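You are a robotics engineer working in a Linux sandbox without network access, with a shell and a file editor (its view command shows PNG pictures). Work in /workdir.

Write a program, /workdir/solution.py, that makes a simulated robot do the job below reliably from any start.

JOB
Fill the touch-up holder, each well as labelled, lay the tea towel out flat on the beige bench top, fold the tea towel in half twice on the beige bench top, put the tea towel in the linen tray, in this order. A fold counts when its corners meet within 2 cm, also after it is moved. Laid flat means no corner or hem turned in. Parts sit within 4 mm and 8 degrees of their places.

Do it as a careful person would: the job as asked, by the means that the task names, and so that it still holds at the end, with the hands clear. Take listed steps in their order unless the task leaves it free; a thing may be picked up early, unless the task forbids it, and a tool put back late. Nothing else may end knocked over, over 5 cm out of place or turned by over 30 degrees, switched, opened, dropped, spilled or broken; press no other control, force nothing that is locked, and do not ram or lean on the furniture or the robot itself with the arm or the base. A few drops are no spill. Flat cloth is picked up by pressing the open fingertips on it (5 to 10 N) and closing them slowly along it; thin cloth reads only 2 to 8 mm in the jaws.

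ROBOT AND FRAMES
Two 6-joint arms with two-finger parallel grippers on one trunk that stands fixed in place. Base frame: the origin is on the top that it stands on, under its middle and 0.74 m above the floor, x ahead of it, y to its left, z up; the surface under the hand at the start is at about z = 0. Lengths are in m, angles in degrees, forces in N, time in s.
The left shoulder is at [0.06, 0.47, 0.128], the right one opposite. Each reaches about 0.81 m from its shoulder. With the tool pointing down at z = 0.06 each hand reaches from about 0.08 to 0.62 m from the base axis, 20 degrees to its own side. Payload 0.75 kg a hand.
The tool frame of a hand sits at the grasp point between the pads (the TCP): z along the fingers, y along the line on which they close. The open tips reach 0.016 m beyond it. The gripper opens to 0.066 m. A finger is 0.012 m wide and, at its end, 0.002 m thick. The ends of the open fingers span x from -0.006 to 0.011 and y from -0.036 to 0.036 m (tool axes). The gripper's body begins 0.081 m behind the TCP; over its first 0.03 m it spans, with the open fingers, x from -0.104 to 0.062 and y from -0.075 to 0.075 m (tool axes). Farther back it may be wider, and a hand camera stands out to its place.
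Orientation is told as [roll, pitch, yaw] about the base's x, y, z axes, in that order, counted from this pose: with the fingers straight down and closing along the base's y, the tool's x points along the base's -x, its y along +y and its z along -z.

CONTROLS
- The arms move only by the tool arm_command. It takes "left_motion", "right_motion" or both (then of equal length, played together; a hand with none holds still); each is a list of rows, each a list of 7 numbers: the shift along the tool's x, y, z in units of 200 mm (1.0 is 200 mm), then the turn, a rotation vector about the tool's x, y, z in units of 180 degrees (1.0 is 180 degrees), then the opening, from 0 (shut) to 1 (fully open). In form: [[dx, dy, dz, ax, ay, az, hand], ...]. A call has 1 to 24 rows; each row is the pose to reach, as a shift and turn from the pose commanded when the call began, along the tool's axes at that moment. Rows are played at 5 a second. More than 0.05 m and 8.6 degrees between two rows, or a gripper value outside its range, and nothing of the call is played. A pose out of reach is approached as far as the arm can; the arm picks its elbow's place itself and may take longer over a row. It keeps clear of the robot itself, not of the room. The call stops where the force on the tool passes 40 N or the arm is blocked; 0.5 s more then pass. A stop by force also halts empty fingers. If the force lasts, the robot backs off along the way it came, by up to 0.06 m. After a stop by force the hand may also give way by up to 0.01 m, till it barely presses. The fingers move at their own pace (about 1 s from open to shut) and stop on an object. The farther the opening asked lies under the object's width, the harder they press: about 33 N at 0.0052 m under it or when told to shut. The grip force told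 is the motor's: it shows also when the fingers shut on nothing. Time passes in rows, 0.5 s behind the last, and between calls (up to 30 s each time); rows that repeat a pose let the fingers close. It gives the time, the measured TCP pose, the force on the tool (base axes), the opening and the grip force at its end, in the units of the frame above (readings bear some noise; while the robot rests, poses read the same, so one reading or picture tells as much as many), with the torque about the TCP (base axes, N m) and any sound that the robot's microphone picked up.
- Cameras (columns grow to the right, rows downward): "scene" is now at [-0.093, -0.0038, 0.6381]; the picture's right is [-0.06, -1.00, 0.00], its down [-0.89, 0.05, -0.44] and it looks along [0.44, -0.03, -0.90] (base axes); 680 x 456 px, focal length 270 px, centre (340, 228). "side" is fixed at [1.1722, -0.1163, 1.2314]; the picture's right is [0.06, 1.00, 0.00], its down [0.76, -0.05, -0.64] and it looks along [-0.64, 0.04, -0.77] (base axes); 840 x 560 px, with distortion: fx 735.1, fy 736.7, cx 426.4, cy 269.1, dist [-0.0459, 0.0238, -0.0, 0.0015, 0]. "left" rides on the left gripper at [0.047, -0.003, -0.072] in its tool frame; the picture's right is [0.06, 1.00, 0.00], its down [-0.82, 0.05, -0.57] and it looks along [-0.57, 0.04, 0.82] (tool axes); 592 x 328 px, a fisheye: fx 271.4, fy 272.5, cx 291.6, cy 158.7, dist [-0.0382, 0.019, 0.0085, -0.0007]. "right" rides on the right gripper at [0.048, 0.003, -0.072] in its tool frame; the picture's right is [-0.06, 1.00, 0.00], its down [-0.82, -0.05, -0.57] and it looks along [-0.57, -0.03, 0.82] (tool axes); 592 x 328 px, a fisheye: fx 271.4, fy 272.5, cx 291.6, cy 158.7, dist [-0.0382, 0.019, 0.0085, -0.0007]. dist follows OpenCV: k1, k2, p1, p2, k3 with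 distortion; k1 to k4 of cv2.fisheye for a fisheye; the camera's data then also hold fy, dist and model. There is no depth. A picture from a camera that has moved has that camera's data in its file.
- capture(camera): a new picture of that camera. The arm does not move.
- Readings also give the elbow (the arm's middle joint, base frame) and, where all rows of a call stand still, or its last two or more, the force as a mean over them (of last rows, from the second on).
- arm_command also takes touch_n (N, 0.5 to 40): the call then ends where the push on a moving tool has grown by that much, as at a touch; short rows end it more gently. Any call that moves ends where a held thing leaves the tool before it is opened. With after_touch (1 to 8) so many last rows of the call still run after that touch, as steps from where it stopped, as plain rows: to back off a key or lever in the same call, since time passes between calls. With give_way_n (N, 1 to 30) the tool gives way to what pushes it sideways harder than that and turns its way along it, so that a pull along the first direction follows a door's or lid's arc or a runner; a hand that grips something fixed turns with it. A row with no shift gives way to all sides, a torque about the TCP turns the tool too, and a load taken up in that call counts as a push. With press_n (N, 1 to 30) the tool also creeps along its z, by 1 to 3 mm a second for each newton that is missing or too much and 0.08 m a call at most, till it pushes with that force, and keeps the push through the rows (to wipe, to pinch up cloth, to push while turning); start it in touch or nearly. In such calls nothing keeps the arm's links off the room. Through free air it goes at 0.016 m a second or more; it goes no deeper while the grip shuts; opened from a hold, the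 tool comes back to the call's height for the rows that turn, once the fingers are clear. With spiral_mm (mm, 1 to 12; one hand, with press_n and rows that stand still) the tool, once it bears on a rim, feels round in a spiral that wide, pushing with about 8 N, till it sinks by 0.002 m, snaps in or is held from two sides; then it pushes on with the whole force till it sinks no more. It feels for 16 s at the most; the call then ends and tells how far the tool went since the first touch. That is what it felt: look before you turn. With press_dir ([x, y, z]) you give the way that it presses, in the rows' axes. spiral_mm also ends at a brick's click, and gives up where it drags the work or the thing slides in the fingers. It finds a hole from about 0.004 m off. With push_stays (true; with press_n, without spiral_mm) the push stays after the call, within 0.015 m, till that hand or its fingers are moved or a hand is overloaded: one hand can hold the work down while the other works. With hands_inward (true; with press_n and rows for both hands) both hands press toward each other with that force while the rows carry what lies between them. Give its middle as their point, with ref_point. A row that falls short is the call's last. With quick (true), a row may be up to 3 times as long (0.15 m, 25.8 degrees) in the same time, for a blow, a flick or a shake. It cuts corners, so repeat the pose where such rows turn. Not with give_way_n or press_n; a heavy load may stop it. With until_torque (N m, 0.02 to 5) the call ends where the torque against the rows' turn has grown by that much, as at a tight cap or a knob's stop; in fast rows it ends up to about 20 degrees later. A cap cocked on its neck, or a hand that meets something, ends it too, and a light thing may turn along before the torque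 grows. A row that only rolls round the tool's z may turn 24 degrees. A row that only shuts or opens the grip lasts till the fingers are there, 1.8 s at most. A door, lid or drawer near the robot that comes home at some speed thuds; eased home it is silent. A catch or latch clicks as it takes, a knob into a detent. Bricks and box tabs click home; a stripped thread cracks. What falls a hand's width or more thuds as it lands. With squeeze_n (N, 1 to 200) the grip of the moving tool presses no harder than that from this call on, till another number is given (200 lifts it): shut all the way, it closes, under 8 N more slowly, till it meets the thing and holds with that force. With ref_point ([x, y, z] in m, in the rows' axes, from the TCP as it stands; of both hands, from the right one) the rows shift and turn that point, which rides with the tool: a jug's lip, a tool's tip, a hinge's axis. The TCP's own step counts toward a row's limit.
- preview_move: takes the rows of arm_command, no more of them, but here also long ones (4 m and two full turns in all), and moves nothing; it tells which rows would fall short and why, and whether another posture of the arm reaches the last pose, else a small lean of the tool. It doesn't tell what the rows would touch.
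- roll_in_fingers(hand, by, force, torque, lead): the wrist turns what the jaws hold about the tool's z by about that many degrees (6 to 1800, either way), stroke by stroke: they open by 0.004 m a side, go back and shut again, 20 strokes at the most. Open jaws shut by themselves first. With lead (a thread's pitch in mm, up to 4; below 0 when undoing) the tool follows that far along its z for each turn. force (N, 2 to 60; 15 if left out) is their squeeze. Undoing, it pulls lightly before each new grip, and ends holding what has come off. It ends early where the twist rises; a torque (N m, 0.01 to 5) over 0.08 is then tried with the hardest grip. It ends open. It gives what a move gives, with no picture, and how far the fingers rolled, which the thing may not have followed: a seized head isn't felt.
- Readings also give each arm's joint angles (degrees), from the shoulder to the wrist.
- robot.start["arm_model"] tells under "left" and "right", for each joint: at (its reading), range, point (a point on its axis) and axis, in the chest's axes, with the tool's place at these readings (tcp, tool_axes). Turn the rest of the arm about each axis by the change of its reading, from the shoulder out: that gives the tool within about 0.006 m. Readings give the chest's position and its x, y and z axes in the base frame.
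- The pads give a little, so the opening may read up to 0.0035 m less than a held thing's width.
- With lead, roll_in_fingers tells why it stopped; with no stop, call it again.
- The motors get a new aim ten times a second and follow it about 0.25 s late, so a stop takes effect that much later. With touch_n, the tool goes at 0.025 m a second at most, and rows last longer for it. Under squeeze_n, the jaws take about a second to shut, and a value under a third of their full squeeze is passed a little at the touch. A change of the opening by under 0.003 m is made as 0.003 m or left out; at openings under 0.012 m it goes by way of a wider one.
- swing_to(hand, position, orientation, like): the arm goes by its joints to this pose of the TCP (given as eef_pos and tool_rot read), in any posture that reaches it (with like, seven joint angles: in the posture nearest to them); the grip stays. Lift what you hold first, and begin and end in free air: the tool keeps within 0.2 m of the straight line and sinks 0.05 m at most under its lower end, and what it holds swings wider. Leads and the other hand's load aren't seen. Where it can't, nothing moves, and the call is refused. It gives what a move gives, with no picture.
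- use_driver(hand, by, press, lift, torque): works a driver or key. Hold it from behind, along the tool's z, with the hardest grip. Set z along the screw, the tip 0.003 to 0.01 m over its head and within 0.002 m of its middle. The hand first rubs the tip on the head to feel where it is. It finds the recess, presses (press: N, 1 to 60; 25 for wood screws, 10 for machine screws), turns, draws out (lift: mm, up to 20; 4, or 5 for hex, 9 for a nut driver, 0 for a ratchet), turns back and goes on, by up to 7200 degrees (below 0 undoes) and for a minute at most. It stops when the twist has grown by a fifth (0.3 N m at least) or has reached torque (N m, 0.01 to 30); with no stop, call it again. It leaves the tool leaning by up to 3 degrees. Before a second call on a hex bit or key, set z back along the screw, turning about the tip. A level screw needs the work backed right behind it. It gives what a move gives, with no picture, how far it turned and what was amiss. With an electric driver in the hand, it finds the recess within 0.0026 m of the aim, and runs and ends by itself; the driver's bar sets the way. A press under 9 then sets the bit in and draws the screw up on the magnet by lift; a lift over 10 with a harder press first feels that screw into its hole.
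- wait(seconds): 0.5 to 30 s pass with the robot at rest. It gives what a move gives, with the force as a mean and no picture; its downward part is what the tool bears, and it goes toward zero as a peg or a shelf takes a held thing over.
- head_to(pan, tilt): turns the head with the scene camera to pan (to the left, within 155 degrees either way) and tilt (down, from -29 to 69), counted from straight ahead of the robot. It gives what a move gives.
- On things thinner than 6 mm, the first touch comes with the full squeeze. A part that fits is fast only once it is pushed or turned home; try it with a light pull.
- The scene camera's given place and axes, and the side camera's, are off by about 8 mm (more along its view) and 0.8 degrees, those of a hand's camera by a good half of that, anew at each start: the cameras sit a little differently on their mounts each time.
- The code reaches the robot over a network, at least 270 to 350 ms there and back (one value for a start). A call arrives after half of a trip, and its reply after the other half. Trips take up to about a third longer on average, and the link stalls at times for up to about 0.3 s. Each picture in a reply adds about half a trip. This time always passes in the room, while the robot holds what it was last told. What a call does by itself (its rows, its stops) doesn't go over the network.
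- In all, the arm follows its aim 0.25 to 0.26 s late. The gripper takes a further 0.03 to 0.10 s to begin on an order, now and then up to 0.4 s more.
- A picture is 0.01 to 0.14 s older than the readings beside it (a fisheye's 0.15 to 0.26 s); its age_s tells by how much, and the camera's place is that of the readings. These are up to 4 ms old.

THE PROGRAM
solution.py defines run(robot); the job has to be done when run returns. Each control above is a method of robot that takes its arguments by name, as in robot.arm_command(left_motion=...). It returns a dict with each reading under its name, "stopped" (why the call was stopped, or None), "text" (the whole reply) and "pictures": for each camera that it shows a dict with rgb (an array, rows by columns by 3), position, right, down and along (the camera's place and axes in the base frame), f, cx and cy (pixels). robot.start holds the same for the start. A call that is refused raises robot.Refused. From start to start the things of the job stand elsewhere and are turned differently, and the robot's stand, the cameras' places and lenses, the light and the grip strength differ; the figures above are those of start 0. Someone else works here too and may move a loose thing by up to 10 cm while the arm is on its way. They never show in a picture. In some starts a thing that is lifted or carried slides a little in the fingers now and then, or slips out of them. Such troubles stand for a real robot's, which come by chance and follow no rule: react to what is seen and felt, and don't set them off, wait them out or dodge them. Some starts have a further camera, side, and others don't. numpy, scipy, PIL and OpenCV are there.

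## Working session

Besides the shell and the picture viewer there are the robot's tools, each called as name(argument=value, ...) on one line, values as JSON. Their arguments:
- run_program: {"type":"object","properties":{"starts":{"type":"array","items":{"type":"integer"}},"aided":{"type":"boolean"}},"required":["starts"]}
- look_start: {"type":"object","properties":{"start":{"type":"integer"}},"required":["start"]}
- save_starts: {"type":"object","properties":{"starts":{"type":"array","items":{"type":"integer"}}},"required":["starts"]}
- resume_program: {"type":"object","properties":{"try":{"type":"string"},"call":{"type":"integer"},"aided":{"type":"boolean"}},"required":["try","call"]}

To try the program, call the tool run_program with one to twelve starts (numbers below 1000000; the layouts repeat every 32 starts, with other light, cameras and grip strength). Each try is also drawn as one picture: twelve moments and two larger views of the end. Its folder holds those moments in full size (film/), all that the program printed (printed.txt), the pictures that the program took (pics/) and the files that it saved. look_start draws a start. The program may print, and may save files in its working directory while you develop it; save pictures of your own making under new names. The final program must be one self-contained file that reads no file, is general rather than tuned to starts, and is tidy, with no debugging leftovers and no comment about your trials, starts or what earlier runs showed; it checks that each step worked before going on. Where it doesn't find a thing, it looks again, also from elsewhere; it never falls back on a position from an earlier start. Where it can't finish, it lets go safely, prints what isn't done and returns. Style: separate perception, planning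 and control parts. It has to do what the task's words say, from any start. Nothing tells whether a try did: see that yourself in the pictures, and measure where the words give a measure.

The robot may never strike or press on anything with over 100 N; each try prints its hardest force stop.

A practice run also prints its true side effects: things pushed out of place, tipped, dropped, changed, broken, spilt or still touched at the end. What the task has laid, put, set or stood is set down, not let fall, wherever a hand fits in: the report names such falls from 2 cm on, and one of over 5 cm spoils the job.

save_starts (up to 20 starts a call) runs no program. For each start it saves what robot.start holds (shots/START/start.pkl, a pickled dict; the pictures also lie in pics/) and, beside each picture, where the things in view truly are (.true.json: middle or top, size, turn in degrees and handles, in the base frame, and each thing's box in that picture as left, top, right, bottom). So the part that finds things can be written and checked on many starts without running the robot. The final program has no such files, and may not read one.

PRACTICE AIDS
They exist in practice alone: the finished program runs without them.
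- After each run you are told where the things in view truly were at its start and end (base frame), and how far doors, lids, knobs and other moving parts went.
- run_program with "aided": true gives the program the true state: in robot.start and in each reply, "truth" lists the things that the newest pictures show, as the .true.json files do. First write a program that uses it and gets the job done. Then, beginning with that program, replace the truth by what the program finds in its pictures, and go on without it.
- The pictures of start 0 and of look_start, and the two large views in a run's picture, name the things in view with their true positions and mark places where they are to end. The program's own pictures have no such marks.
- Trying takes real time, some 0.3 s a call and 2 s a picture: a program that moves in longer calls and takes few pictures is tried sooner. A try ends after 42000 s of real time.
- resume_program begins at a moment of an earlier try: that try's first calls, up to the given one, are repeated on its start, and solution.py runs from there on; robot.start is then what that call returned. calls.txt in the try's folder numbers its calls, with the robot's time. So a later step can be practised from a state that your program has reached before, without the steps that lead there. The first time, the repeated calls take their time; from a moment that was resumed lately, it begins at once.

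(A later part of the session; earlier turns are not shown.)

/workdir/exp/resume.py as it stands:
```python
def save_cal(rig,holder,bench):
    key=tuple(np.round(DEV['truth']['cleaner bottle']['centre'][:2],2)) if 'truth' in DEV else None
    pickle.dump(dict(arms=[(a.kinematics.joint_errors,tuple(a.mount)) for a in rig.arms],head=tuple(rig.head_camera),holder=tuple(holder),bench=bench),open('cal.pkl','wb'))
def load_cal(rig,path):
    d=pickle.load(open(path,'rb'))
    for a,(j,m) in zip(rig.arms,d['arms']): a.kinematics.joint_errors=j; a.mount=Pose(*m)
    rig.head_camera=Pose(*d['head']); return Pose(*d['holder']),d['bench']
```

```bash
cd /workdir && cat exp/tw.py exp/tw2.py
```

```text
exec(open('/workdir/exp/resume.py').read())
def begin(robot,cal):
    rig=Rig(robot); holder,bench=load_cal(rig,cal); save_cal(rig,holder,bench)
    for a in rig.arms: a.told_gap=FULL_GAP if a.gap>0.02 else 0.0
    rig.overview()
    return rig,holder,bench
def corners(): return np.array(DEV['truth']['tea towel']['own_corners'])
def snap(rig,name,cams=('side',)):
    ims=[]
    for c in cams:
        im=rig.capture(c).rgb
        ims.append(im[60:500,130:680] if c=='side' else im)
    H=max(i.shape[0] for i in ims)
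    show(name, np.hstack([np.pad(i,((0,H-i.shape[0]),(0,0),(0,0))) for i in ims]))
    t=DEV['truth'].get('tea towel'); c=corners()
    log(name,t['own_corners'],'open',t['lies_open'],'top',t['top_z'],'sides',length(c-np.roll(c,-1,0)).round(3),'diag',length(c[:2]-c[2:]).round(3))
    return c
def state(*arms):
    for a in arms: log('   ',a.side,'pos',a.pose.p,'err',((a.read.p-a.command.p)*1000).round(),'F',a.force,'gap',a.gap)
def cloth_mask(view):
    blue,_=blue_tint(view.colour)
    core=(blue>0.04)&(view.blocked==0)
    return core,blue>-0.075
def cloth_chart(view,centre,reach,cell=0.002,z=0.003):
    ch=Chart.around(centre,reach,cell); col,seen=ch.draw(view,view.colour,z)
    blue,_=blue_tint(col); core=(blue>0.04)&seen
    near=ndimage.distance_transform_edt(~core)*cell<0.008
    m=ndimage.binary_fill_holes(ndimage.binary_opening((blue>-0.075)&near&seen))
    return ch,col,m
def inward(view,c,z=0.003):
    ch,col,m=cloth_chart(view,c,0.05,z=z); P=ch.places[m&(length(ch.places-c[:2])<0.04)]
    return unit(P.mean(0)-c[:2])
def tip_pose(a,tip,closing=None,least=0,lean_to=None):
    """fingertips' middle at tip; closing = heading of the line on which the fingers close"""
    K=a.kinematics; az=K.azimuth(tip)
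    best=None
    for lean in np.radians(np.arange(least,80,2.5)):
        for dy in np.radians([0,10,-10,20,-20,30,-30,45,-45,60,-60,90]):
            if dy and lean<np.radians(10)+abs(dy)/2: continue
            yaw=az if closing is None else az+wrap(closing-np.pi/2-az+dy,np.pi)
            R=pointing_down(yaw,lean); pose=Pose(np.array(tip)-R@FINGERTIP,R)
            if K.margin(pose)>0.06: return pose
    raise Trouble('out of reach %s'%tip)
def tip(a): return placed(a.pose,FINGERTIP)
def pinch(rig,goals,gap=0.035,press=6,rows=8):
    """goals: arm -> pose with the tips at the bench"""
    rig.travel({a:[raised(a.aim,max(a.aim.p[2],0.17))]+arc(a.kinematics,raised(a.aim,max(a.aim.p[2],0.17)),raised(g,0.15)) for a,g in goals.items()},gap=gap)
    for a in goals: rig.regain_command(a)
    rig.travel({a:[raised(g,0.06)] for a,g in goals.items()},speed=0.12)
    for a,g in goals.items():
        rig.home_in(a,raised(g,g.p[2]-0.012),touch_n=4); state(a)
        rig.grip([a],0.0,rows=rows,press_n=press,press_dir=(-UP@a.command.R).tolist()); state(a)
def carry(rig,tips,speed=0.15,**kw):
    """tips: arm -> list of tip points; the hands keep their yaw and lean as needed"""
    routes={}
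    for a,pts in tips.items():
        routes[a]=[]; closing=heading(a.aim.R[:,1])
        for p in pts: routes[a].append(air_pose(a,p,closing))
    return rig.travel(routes,speed=speed,**kw)
def air_pose(a,p,closing=None):
    K=a.kinematics; az=K.azimuth(p); yaw=heading(a.aim.R[:,1])-np.pi/2 if closing is None else closing-np.pi/2
    yaw=az+wrap(yaw-az)
    for lean in np.radians(np.arange(0,100,2.5)):
        R=pointing_down(yaw,lean,az); pose=Pose(np.array(p)-R@FINGERTIP,R)
        if K.margin(pose)>0.06: return pose
    raise Trouble('out of reach %s'%p)
def corner_in(ch,m,near,outward,reach=0.08):
    P=ch.places[m]; P=P[length(P-near[:2])<reach]
    for _ in range(4):
        s=P@outward; t=P[s>s.max()-0.001].mean(0); Q=P[length(P-t)<0.035]; d=unit(Q.mean(0)-t); outward=-d
        P=P[length(P-t)<0.05]
    return t,d,np.degrees(len(Q)*ch.cell**2/(0.035**2/2))
def cross(rig,goals,z=0.17,**kw):
    def route(a,g):
        s=raised(a.aim,max(a.aim.p[2],z)); return [s]+arc(a.kinematics,s,raised(g,max(z,g.p[2])))+[g]
    rig.travel({a:route(a,g) for a,g in goals.items()},**kw)
    for a in goals: rig.regain_command(a)
def take_corner(rig,a,t,d,inset=0.022,closing=np.pi/2,gap=0.035,name='corner',side=0.0):
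    g=tip_pose(a,at(t+inset*d,0.0),heading(d)+closing)
    cross(rig,{a:Pose(g.p-0.11*g.R[:,2]*0+0.11*UP,g.R)},gap=FULL_GAP,rest=1)
    v=rig.look(a); ch,col,m=cloth_chart(v,t,0.09,0.001); t2,d2,ang=corner_in(ch,m,t,-d,0.05)
    dump(name,view_state(v))
    im=np.clip(col,0,255).astype(np.uint8).copy(); im[m^ndimage.binary_erosion(m)]=(255,0,0)
    P=lambda p:tuple(int(x) for x in ((p-ch.low)/ch.cell)[::-1]); cv2.line(im,P(t2),P(t2+inset*d2),(0,255,0),1); show(name,cv2.resize(im[::-1,::-1],None,fx=2,fy=2))
    c=corners(); i=length(c[:,:2]-t2).argmin(); log('corner',t,'->',t2,'d',d2,'angle %.0f'%ang,'truth',i,((c[i]-at(t2,0))*1000).round())
    for k in range(3):
        g=tip_pose(a,at(t2+(inset+0.01*k)*d2,0.0),heading(d2)+closing)
        if length(turn_between(g.R,a.aim.R))>1.2: cross(rig,{a:raised(g,0.12)})
        rig.move(a,raised(g,g.p[2]+0.07),raised(g,g.p[2]+0.03),speed=0.12,gap=gap)
        rig.home_in(a,raised(g,g.p[2]-0.012),touch_n=5)
        rig.grip([a],0.0,rows=8,press_n=6,press_dir=(-UP@a.command.R).tolist()); state(a)
        rig.shift(a,0.03*UP,speed=0.1)
        if a.gap>0.0008: break
    rig.regain_command(a)
    return a.pose.R.T@at(d2,0)
def shake(rig,arms,v,n=4,**kw):
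    tr={a:[Pose(a.command.p+s*np.array(v),a.command.R) for s in [1,-1]*n+[0]] for a in arms}
    rig.play(tr,{a:[a.told_gap]*(2*n+1) for a in arms},**kw)
def fly(rig,a,*pts,speed=0.2,**kw):
    """to tip points with the fingers closing across the arm"""
    route=[]; last=a.aim
    for p in pts:
        route.append(air_pose(a,p,a.kinematics.azimuth(p)+np.pi/2))
    return rig.move(a,*(arc(a.kinematics,a.aim,route[0])+route[1:]),speed=speed,**kw)
def head_tip(rig,near,outward,name):
    v=rig.overview(); ch,col,m=cloth_chart(v,near,0.25); dump(name,view_state(v))
    m=largest_patch(m&(length(ch.places-near)<0.2)); return corner_in(ch,m,near,outward,0.2)[:2]
exec(open('/workdir/exp/tw.py').read())
def tool_at(tip,R): return Pose(np.asarray(tip,float)-R@FINGERTIP,R)
def bench_pose(a,spot,ridge,z=0.0,prefer=0.0,slack=60):
    """both tips on the bench, the ridge between them along this heading"""
    K=a.kinematics; best=None
    for dev in np.radians(np.arange(-slack,slack+1,10)):
        for flip in (0,np.pi):
            for lean in np.radians(np.arange(-45,46,5)):
                yaw=ridge+dev+flip; R=pointing_down(yaw,lean); g=tool_at(at(spot,z),R)
                cost=2*abs(dev)+abs(lean*(1 if flip==0 else -1)-prefer)+0.1*abs(wrap(yaw-K.azimuth(spot)))
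                if best and cost>=best[0]: continue
                if abs(wrap(yaw-K.azimuth(spot)))<2.6 and min(K.margin(g),K.margin(raised(g,g.p[2]+0.10)))>0.10: best=(cost,g,dev,lean,flip)
    if best is None: raise Trouble('no pinch at %s'%spot)
    log('   pinch plan',a.side,spot,'dev/lean/flip',np.degrees(best[2:]).round()); return best[1]
def air(a,p,yaw,least=0.0,toward=None):
    K=a.kinematics; az=K.azimuth(p) if toward is None else toward
    for lean in np.arange(least,1.9,0.02):
        g=tool_at(p,pointing_down(yaw,lean,az))
        if K.margin(g)>0.13: return g
    raise Trouble('out of reach %s'%p)
def yaw_of(R):
    z=R[:,2]; ax=np.cross(z,-UP); n=length(ax)
    Q=turn(ax/max(n,1e-9)*np.arctan2(n,-z[2]))@R
    return heading(-Q[:,0])
def path(a,pts,yaws=None,n=4,**kw):
    """poses along tip points; yaw relative to the arm's azimuth never passes the roll limit"""
    K=a.kinematics; p0=placed(a.aim,FINGERTIP); y0=yaw_of(a.aim.R); out=[]
    r0=wrap(y0-K.azimuth(p0))
    for i,p in enumerate(pts):
        p=np.array(p,float); y1=y0 if yaws is None or yaws[i] is None else yaws[i]
        r1=np.clip(wrap(y1-K.azimuth(p)),-2.7,2.7)
        for t in np.linspace(0,1,n+1)[1:]:
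            q=p0+t*(p-p0); out.append(air(a,q,K.azimuth(q)+r0+t*(r1-r0),**kw))
        p0,y0,r0=p,y1,r1
    return out
def go(rig,moves,speed=0.18,**kw):
    """moves: arm -> (points, ridge headings or None)"""
    routes={}
    for a,(pts,ridges) in moves.items():
        if ridges is not None and np.ndim(ridges)==0: ridges=[ridges]*len(pts)
        routes[a]=path(a,pts,None if ridges is None else [None if r is None else r+a.flip for r in ridges])
    return rig.travel(routes,speed=speed,**kw)
def pinch2(rig,a,spot,ridge,gap=FULL_GAP,press=7,rows=12,z=0.0,lift=0.03,**kw):
    g=bench_pose(a,spot,ridge,z,**kw); a.flip=0.0 if abs(wrap(yaw_of(g.R)-ridge))<np.pi/2 else np.pi
    s=raised(a.aim,max(a.aim.p[2],0.12))
    rig.travel({a:[s]+arc(a.kinematics,s,raised(g,0.115))+[raised(g,0.05)]},gap=gap); rig.regain_command(a)
    rig.home_in(a,raised(g,g.p[2]-0.012),touch_n=5); z0=a.pose.p[2]
    rig.grip([a],gap,rows=3,press_n=press,press_dir=(-UP@a.command.R).tolist()); z1=a.pose.p[2]
    rig.grip([a],0.0,rows=rows,press_n=press,press_dir=(-UP@a.command.R).tolist()); z2=a.pose.p[2]; g2=a.gap
    if lift: rig.shift(a,lift*UP,speed=0.1,rest=2); rig.regain_command(a)
    c=corners(); i=length(c-tip(a)).argmin()
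    log('   pinched',a.side,'tipz',(np.array([z0,z1,z2])-g.p[2]+z)*1000,'gap',g2,a.gap,'off',((tip(a)[:2]-spot[:2])*1000).round(),'corner',i,'in hand',((c[i]-tip(a))@a.pose.R*1000).round())
    return a.gap>0.0008
def stretch(rig,x,y,z,halves,ridges,limit=14,cams=None):
    L,R=rig.arms; F0=None
    for half in halves:
        go(rig,{L:([[x,y+half,z]],ridges[0]),R:([[x,y-half,z]],ridges[1])},speed=0.2 if F0 is None else 0.05,rest=2)
        F=R.force[1]-L.force[1]
        if F0 is None: F0=F
        log('   half %.3f dist %.3f'%(half,length(tip(L)-tip(R))),'F',L.force,R.force,'err',((L.read.p-L.command.p)*1000).round(),((R.read.p-R.command.p)*1000).round(),L.gap,R.gap)
        if cams: snap(rig,'half%.0f'%(half*1000),cams)
        if F-F0>limit: break
    return half
def close_on(rig,a,press,rows):
    while True:
        left=max(1,int(np.ceil(rows*a.gap/FULL_GAP)))
        if not rig.grip([a],0.0,rows=left,press_n=press,press_dir=(-UP@a.command.R).tolist()): return
def pinch2(rig,a,spot,ridge,gap=FULL_GAP,press=7,rows=12,z=0.0,lift=0.03,high=0.115,**kw):
    g=bench_pose(a,spot,ridge,z,**kw); a.flip=0.0 if abs(wrap(yaw_of(g.R)-ridge))<np.pi/2 else np.pi
    s=raised(a.aim,max(a.aim.p[2],high))
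    rig.travel({a:[s]+arc(a.kinematics,s,raised(g,high))+[raised(g,g.p[2]+0.03)]},gap=gap); rig.regain_command(a)
    rig.home_in(a,raised(g,g.p[2]-0.012),touch_n=5); z0=a.pose.p[2]
    close_on(rig,a,press,rows); z2=a.pose.p[2]; g2=a.gap
    if lift: rig.shift(a,lift*UP,speed=0.1,rest=2); rig.regain_command(a)
    c=corners(); i=length(c-tip(a)).argmin()
    log('   pinched',a.side,'tipz',((np.array([z0,z2])-g.p[2]+z)*1000).round(1),'gap',g2,a.gap,'off',((tip(a)[:2]-spot[:2])*1000).round(),'corner',i,'in hand',((c[i]-tip(a))@a.pose.R*1000).round())
    return a.gap>0.0008
def pull_taut(rig,force=4):
    L,R=rig.arms
    for k in range(6):
        a=rig.arms[k%2]; b=rig.other(a); u=unit((tip(a)-tip(b))*[1,1,0]); p=tip(a); t=DEV['t']
        rig.grip([a],0.0,rows=10,press_n=force,press_dir=(u@a.command.R).tolist())
        moved=(tip(a)-p)@u
        log('   pull',a.side,'moved %.3f dist %.3f dt %.1f'%(moved,length(tip(L)-tip(R)),DEV['t']-t),'F',L.force,R.force,'z',tip(L)[2].round(3),tip(R)[2].round(3),L.gap,R.gap,[(k,v) for k,v in DEV['reply'].items() if 'press' in k or 'went' in k])
        if moved<0.012: break
    for a in rig.arms: rig.regain_command(a)
    return length(tip(L)-tip(R))/2
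def release(rig,arms,gap=0.04,up=0.08):
    rig.grip(arms,gap,rows=4)
    rig.travel({a:[raised(a.aim,a.aim.p[2]+up)] for a in arms},speed=0.12)
def truth_corner(rig,i):
    c=corners()[i]; v=rig.overview(); return c[:2],inward(v,c)
def lay(rig,y,half,ridges,x0=0.44,x1=0.16,z0=0.31,z1=0.02,speed=0.12):
    L,R=rig.arms
    return go(rig,{a:([[x0,y+s*half,z0],[x0-0.3*(x0-x1),y+s*half,z0-0.33*(z0-z1)],[x1,y+s*half,z1]],r) for a,s,r in ((L,1,ridges[0]),(R,-1,ridges[1]))},speed=speed)
def truth_corner(rig,i):
    v=rig.overview(); c=corners()[i]; ch,col,m=cloth_chart(v,c,0.09)
    P=ch.places[m&(length(ch.places-c[:2])<0.06)]; d=unit(P.mean(0)-c[:2])
    return c[:2],corner_in(ch,m,c,-d,0.05)[1]
def take(rig,a,i,tries=((0.03,0.045),(0.04,0.06),(0.05,0.066))):
    t,d=truth_corner(rig,i)
    for inset,gap in tries:
        if pinch2(rig,a,t+inset*d,heading(d),gap=gap,high=0.10): return True
        rig.capture('side'); t=corners()[i,:2]
    snap(rig,'missed'); raise Trouble('missed')
def pull_taut(rig,step=0.005,most=0.56,extra=3,verbose=True):
    L,R=rig.arms; last=length(tip(L)-tip(R)); slow=0; k=0
    while last<most:
        u=unit((tip(L)-tip(R))*[1,1,0])
        rig.travel({a:[Pose(a.aim.p+s*step*u,a.aim.R)] for a,s in ((L,1),(R,-1))},speed=0.03,rest=1)
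        d=length(tip(L)-tip(R)); k+=1
        lag=(L.command.p-L.read.p)@u-(R.command.p-R.read.p)@u
        if verbose: log('   pull dist %.4f grew %.1f lag %.1f'%(d,(d-last)*1000,lag*1000),'F',L.force@u,R.force@u,L.gap,R.gap)
        if min(L.gap,R.gap)<0.0006: snap(rig,'lost'); raise Trouble('lost')
        slow=slow+1 if k>2 and d-last<step else 0; last=d
        if slow>=extra or (R.force-L.force)@u>34: break
    return last/2
def pull_taut(rig,step=0.005,most=0.56,extra=0.004,verbose=False):
    L,R=rig.arms; lags=[]; ds=[]
    while length(tip(L)-tip(R))<most:
        u=unit((tip(L)-tip(R))*[1,1,0])
        rig.travel({a:[Pose(a.aim.p+s*step*u,a.aim.R)] for a,s in ((L,1),(R,-1))},speed=0.03,rest=1)
        ds.append(length(tip(L)-tip(R))); lags.append((L.command.p-L.read.p)@u-(R.command.p-R.read.p)@u)
        if min(L.gap,R.gap)<0.0006: log(np.round(ds,3),np.round(lags,4)*1000); snap(rig,'lost'); raise Trouble('lost')
        if len(lags)>2 and lags[-1]-min(lags[1:])>extra+0.001: break
    log('   pull',np.round(ds,3),np.round(lags,4)*1000)
    return ds[-1]/2
def pinch3(rig,a,centre,u,gap,anchor=0.0,press=6,speed=0.025,high=0.10,z=0.0,hop=False,**kw):
    """closing along u; the finger on the +u side stays still where anchor is 1"""
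    ridge=heading(u)+np.pi/2; g=bench_pose(a,centre,ridge,z,slack=0,**kw); a.flip=0.0 if abs(wrap(yaw_of(g.R)-ridge))<np.pi/2 else np.pi
    s=raised(a.aim,max(a.aim.p[2],high))
    rig.travel({a:[s]+arc(a.kinematics,s,raised(g,high))+[raised(g,g.p[2]+0.035)]},gap=gap); rig.regain_command(a)
    rig.home_in(a,raised(g,g.p[2]+0.014),speed=0.05)
    rig.home_in(a,raised(g,g.p[2]-0.012),touch_n=5); p0=tip(a)
    for _ in range(4):
        n=max(1,int(np.ceil(a.gap/(speed*0.2)))); sh=np.arange(1,n+1)/n
        tr=[Pose(a.command.p+at(u,0)*anchor*a.gap/2*k,a.command.R) for k in sh]
        if not rig.play({a:tr},{a:a.gap*(1-sh)},press_n=press,press_dir=(-UP@a.command.R).tolist()): break
    p1=tip(a); g2=a.gap
    rig.shift(a,0.035*UP,speed=0.1,rest=2); rig.regain_command(a); rig.capture('side')
    c=corners(); i=length(c-tip(a)).argmin(); e=c[i]-tip(a)
    log('   pinched',a.side,'down at',((p0-at(centre,0))*1000).round(),'slid',((p1-p0)[:2]@u*1000).round(),'gap',g2,a.gap,'corner',i,'u,ridge,z',(np.array([e[:2]@u,e[:2]@left_of(u),e[2]])*1000).round())
    return p1
def crop(rig,name,p,r=45):
    v=rig.capture('side'); u,w=v.project(at(p,0.01)).round().astype(int)
    show(name,cv2.resize(v.rgb[w-r:w+r,u-r:u+r],None,fx=3,fy=3,interpolation=cv2.INTER_CUBIC))
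def pinchB(rig,a,i,s=0.04,out=0.004,lift=True,**kw):
    rig.capture('side'); c=corners()[:,:2]; t=c[i]; d=unit(unit(c[(i+1)%4]-t)+unit(c[i-1]-t))
    for k in range(3):
        gap=s+out+0.008*k; p=pinch3(rig,a,t+(gap/2-out)*d,d,gap,1.0,**kw)
        if a.gap>0.001: return p
        t=corners()[i,:2]
    raise Trouble('missed')
def keep(a,pts,yaws=None,tilts=None):
    """tip points; yaw changes and tilts about base y relative to the present orientation"""
    R0=a.aim.R; out=[]
    for k,p in enumerate(pts):
        R=about_y(0 if tilts is None else tilts[k])@about_z(0 if yaws is None else yaws[k])@R0
        az=a.kinematics.azimuth(p); ax=np.array([np.sin(az),-np.cos(az),0])
        for lean in np.arange(0,1.5,0.02):
            g=tool_at(p,turn(ax*lean)@R)
            if a.kinematics.margin(g)>0.1: break
        else: raise Trouble('reach %s %s'%(a.side,p))
        out.append(g)
    return out
def settle(rig,goals):
    """brings the tips themselves to these points"""
    rig.travel({a:[Pose(a.aim.p+g-tip(a),a.aim.R)] for a,g in goals.items()},speed=0.05,rest=1)
def set_down(rig,a,p,d,gap=0.055,slide=0.02,press=4,inward=0.0):
    """p: where the tips go; d: toward the body of the cloth"""
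    d=at(d,0)
    settle(rig,{a:at(p,0.016)})
    rig.home_in(a,tool_at(at(p,-0.010)+inward*d*2,a.pose.R),touch_n=5)
    n=8; k=np.arange(1,n+1)/n; dn=(-UP@a.command.R).tolist()
    tr=[a.command]*n+[Pose(a.command.p-slide*d*t,a.command.R) for t in k]
    rig.play({a:tr},{a:np.r_[0.006+(gap-0.006)*k,[gap]*n]},press_n=press,press_dir=dn)
    rig.shift(a,0.06*UP,speed=0.1); rig.regain_command(a)
def rect():
    c=corners()[:,:2]; best=None
    for hand in (1,-1):
        M=np.array([[0,0],[0.295,0],[0.295,0.435*hand],[0,0.435*hand]])
        for use in itertools.combinations(range(4),3):
            use=list(use); A=M[use]-M[use].mean(0); B=c[use]-c[use].mean(0)
            th=np.arctan2((left_of(A)*B).sum(),(A*B).sum()); Q=(M-M[use].mean(0))@about_z(th)[:2,:2].T+c[use].mean(0); e=length(Q-c)[use].sum()
            if best is None or e<best[0]: best=(e,Q)
    return best[1]
def pinchT(rig,a,t,d,s=0.04,out=0.004,**kw):
    for k in range(3):
        gap=min(s+out+0.008*k,FULL_GAP); p=pinch3(rig,a,t+(gap/2-out)*d,d,gap,1.0,**kw)
        if a.gap>0.001: return p
    raise Trouble('missed')
def bis(c,i): return unit(unit(c[(i+1)%4]-c[i])+unit(c[i-1]-c[i]))[:2]
def report(rig,name):
    rig.capture('side'); t=DEV['truth']['tea towel']; log(name,'off rect',((corners()-at(rect(),0))*1000).round().tolist(),'open',t['lies_open'],'top',t['top_z'])
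def take_kind(rig,a,i,kind):
    for k in range(3):
        rig.capture('side'); c=rect(); d=bis(c,i); t=c[i]
        if length(corners()[i,:2]-t)<0.015: t=corners()[i,:2]
        if kind=='A': p=pinch3(rig,a,t+(0.036+0.005*k)*d,left_of(d),0.056+0.005*k,0.0,high=0.125)
        if kind=='B': p=pinch3(rig,a,t+(0.020+0.004*k)*d,d,0.046+0.008*k,1.0,high=0.125)
        if kind=='D': p=pinch3(rig,a,t+(0.038+0.004*k)*d,d,0.05+0.008*k,1.0,high=0.125)
        if a.gap>0.001: return p,d
    raise Trouble('missed')
def lay_cycle(rig,pair,kind,y=-0.02,inward=0.0):
    L,R=rig.arms; far=corners()[pair[0],0]>0.3
    (pl,dl),(pr,dr)=take_kind(rig,L,pair[0],kind),take_kind(rig,R,pair[1],kind); half=length((pl-pr)[:2])/2
    x0,s=(0.135,1) if far else (0.435,-1); both=((L,1),(R,-1)); hang=0.295-abs(dl[0])*{'A':0.036,'B':0.044,'D':0.062}[kind]
    P=lambda q,xz:[[x0+s*x,y+q*half,z] for x,z in xz]
    rig.travel({a:keep(a,P(q,[(0.21,0.08),(0.15,0.17),(0.06,0.28),(0,0.33)])) for a,q in both},speed=0.15,rest=4)
    rig.travel({a:keep(a,P(q,[(0,hang+0.02),(0.09,hang-0.06),(0.19,hang-0.16),(hang-0.01,0.04),(hang+0.015,0.03)])) for a,q in both},speed=0.1,rest=1)
    for a,d in ((L,dl),(R,dr)): set_down(rig,a,tip(a)[:2],d,slide=0.012,inward=inward,gap=0.06)
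    rig.travel({a:[raised(a.aim,0.16)] for a in rig.arms}); report(rig,'LAID '+kind); snap(rig,'laid'+kind)
def middle_fold(rig,x1):
    L,R=rig.arms; rig.capture('side'); c=corners()[:,:2]; P={}
    for a,i,j,k in ((L,3,2,0),(R,0,1,3)):
        P[a]=pinch3(rig,a,(c[i]+c[j])/2+0.02*unit(c[k]-c[i]),unit(c[j]-c[i]),0.06,0.0,high=0.125)
    rig.travel({a:keep(a,[P[a]+0.09*UP,P[a]+0.17*UP]) for a in P},speed=0.1,rest=4); snap(rig,'hang1')
    rig.travel({a:keep(a,[P[a]+[x,0,z] for x,z in ((-0.02,0.15),(0,0.125),(0.06,0.075),(0.12,0.025),(0.135,0.012))]) for a in P},speed=0.08,rest=1); snap(rig,'down1')
    rig.grip([L,R],0.03,rows=4); rig.travel({a:[raised(a.aim,0.16)] for a in rig.arms},speed=0.1); park(rig,L,R); snap(rig,'fold1')
def middle_fold2(rig,a,s):
    c=corners()[:,:2]; along=unit(c[3]+c[2]-c[0]-c[1]); centre=c.mean(0)-0.07*left_of(along)
    p=pinch3(rig,a,centre,along,FULL_GAP,0.0,high=0.125,press=8); u=at(along,0)*s
    rig.move(a,*keep(a,[p+0.1*UP,p+0.24*UP]),speed=0.1,rest=4); snap(rig,'hang2')
    rig.move(a,*keep(a,[p+x*u+z*UP for x,z in ((-0.08,0.23),(-0.06,0.195),(0.03,0.11),(0.12,0.03),(0.14,0.015))]),speed=0.08,rest=1); snap(rig,'down2')
    rig.grip([a],0.035,rows=4); rig.move(a,raised(a.aim,0.16),speed=0.1); park(rig,a); snap(rig,'fold2')
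def hshow(rig,a,name):
    show(name,rig.capture(a.side).rgb[20:260,172:412]); c=corners(); i=length(c-tip(a)).argmin()
    log('     ',name,'gap',a.gap,'tipz %.1f'%(tip(a)[2]*1000),'corner',i,'y,x,z',(((c[i]-tip(a))@a.pose.R)[[1,0,2]]*[1000,1000,-1000]).round())
def slow_pinch(rig,a,centre,u,gap,name,steps=4,press=6):
    ridge=heading(u)+np.pi/2; g=bench_pose(a,centre,ridge,0.0,slack=0); s=raised(a.aim,max(a.aim.p[2],0.125))
    rig.travel({a:[s]+arc(a.kinematics,s,raised(g,0.125))+[raised(g,g.p[2]+0.035)]},gap=gap); rig.regain_command(a)
    rig.home_in(a,raised(g,g.p[2]+0.014),speed=0.05)
    rig.home_in(a,raised(g,g.p[2]-0.012),touch_n=5); hshow(rig,a,name)
    for k in range(steps):
        rig.grip([a],gap*(steps-1-k)/steps,rows=3,press_n=press,press_dir=(-UP@a.command.R).tolist()); hshow(rig,a,name)
    p=tip(a); rig.shift(a,0.045*UP,speed=0.1,rest=2); rig.regain_command(a); hshow(rig,a,name+'up'); return p
def slow_release(rig,a,p,z,name):
    settle(rig,{a:at(p,z)})
    for g in (0.012,0.03): rig.grip([a],g,rows=2); hshow(rig,a,name+'open')
    rig.grip([a],0.06); rig.shift(a,0.02*UP,speed=0.1,rest=1); hshow(rig,a,name+'free')
def soft_pinch(rig,a,centre,u,gap,shut,press=6,high=0.125,step=0.005):
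    ridge=heading(u)+np.pi/2; g=bench_pose(a,centre,ridge,0.0,slack=0); a.flip=0.0 if abs(wrap(yaw_of(g.R)-ridge))<np.pi/2 else np.pi
    s=raised(a.aim,max(a.aim.p[2],high))
    rig.travel({a:[s]+arc(a.kinematics,s,raised(g,high))+[raised(g,g.p[2]+0.035)]},gap=gap); rig.regain_command(a)
    rig.home_in(a,raised(g,g.p[2]+0.014),speed=0.05)
    rig.home_in(a,raised(g,g.p[2]-0.012),touch_n=5)
    for _ in range(4):
        n=max(1,int((a.gap-shut)/step))
        if not rig.grip([a],shut,rows=n,press_n=press,press_dir=(-UP@a.command.R).tolist()): break
    p=tip(a); f=DEV['reply'][a.side+'_grip_force']; g1=a.gap
    rig.shift(a,0.04*UP,speed=0.1,rest=2); rig.regain_command(a)
    log('   soft',a.side,'asked',shut,'gap',g1,a.gap,'force',f,DEV['reply'][a.side+'_grip_force'],'at',((p-at(centre,0))*1000).round()); return p
```

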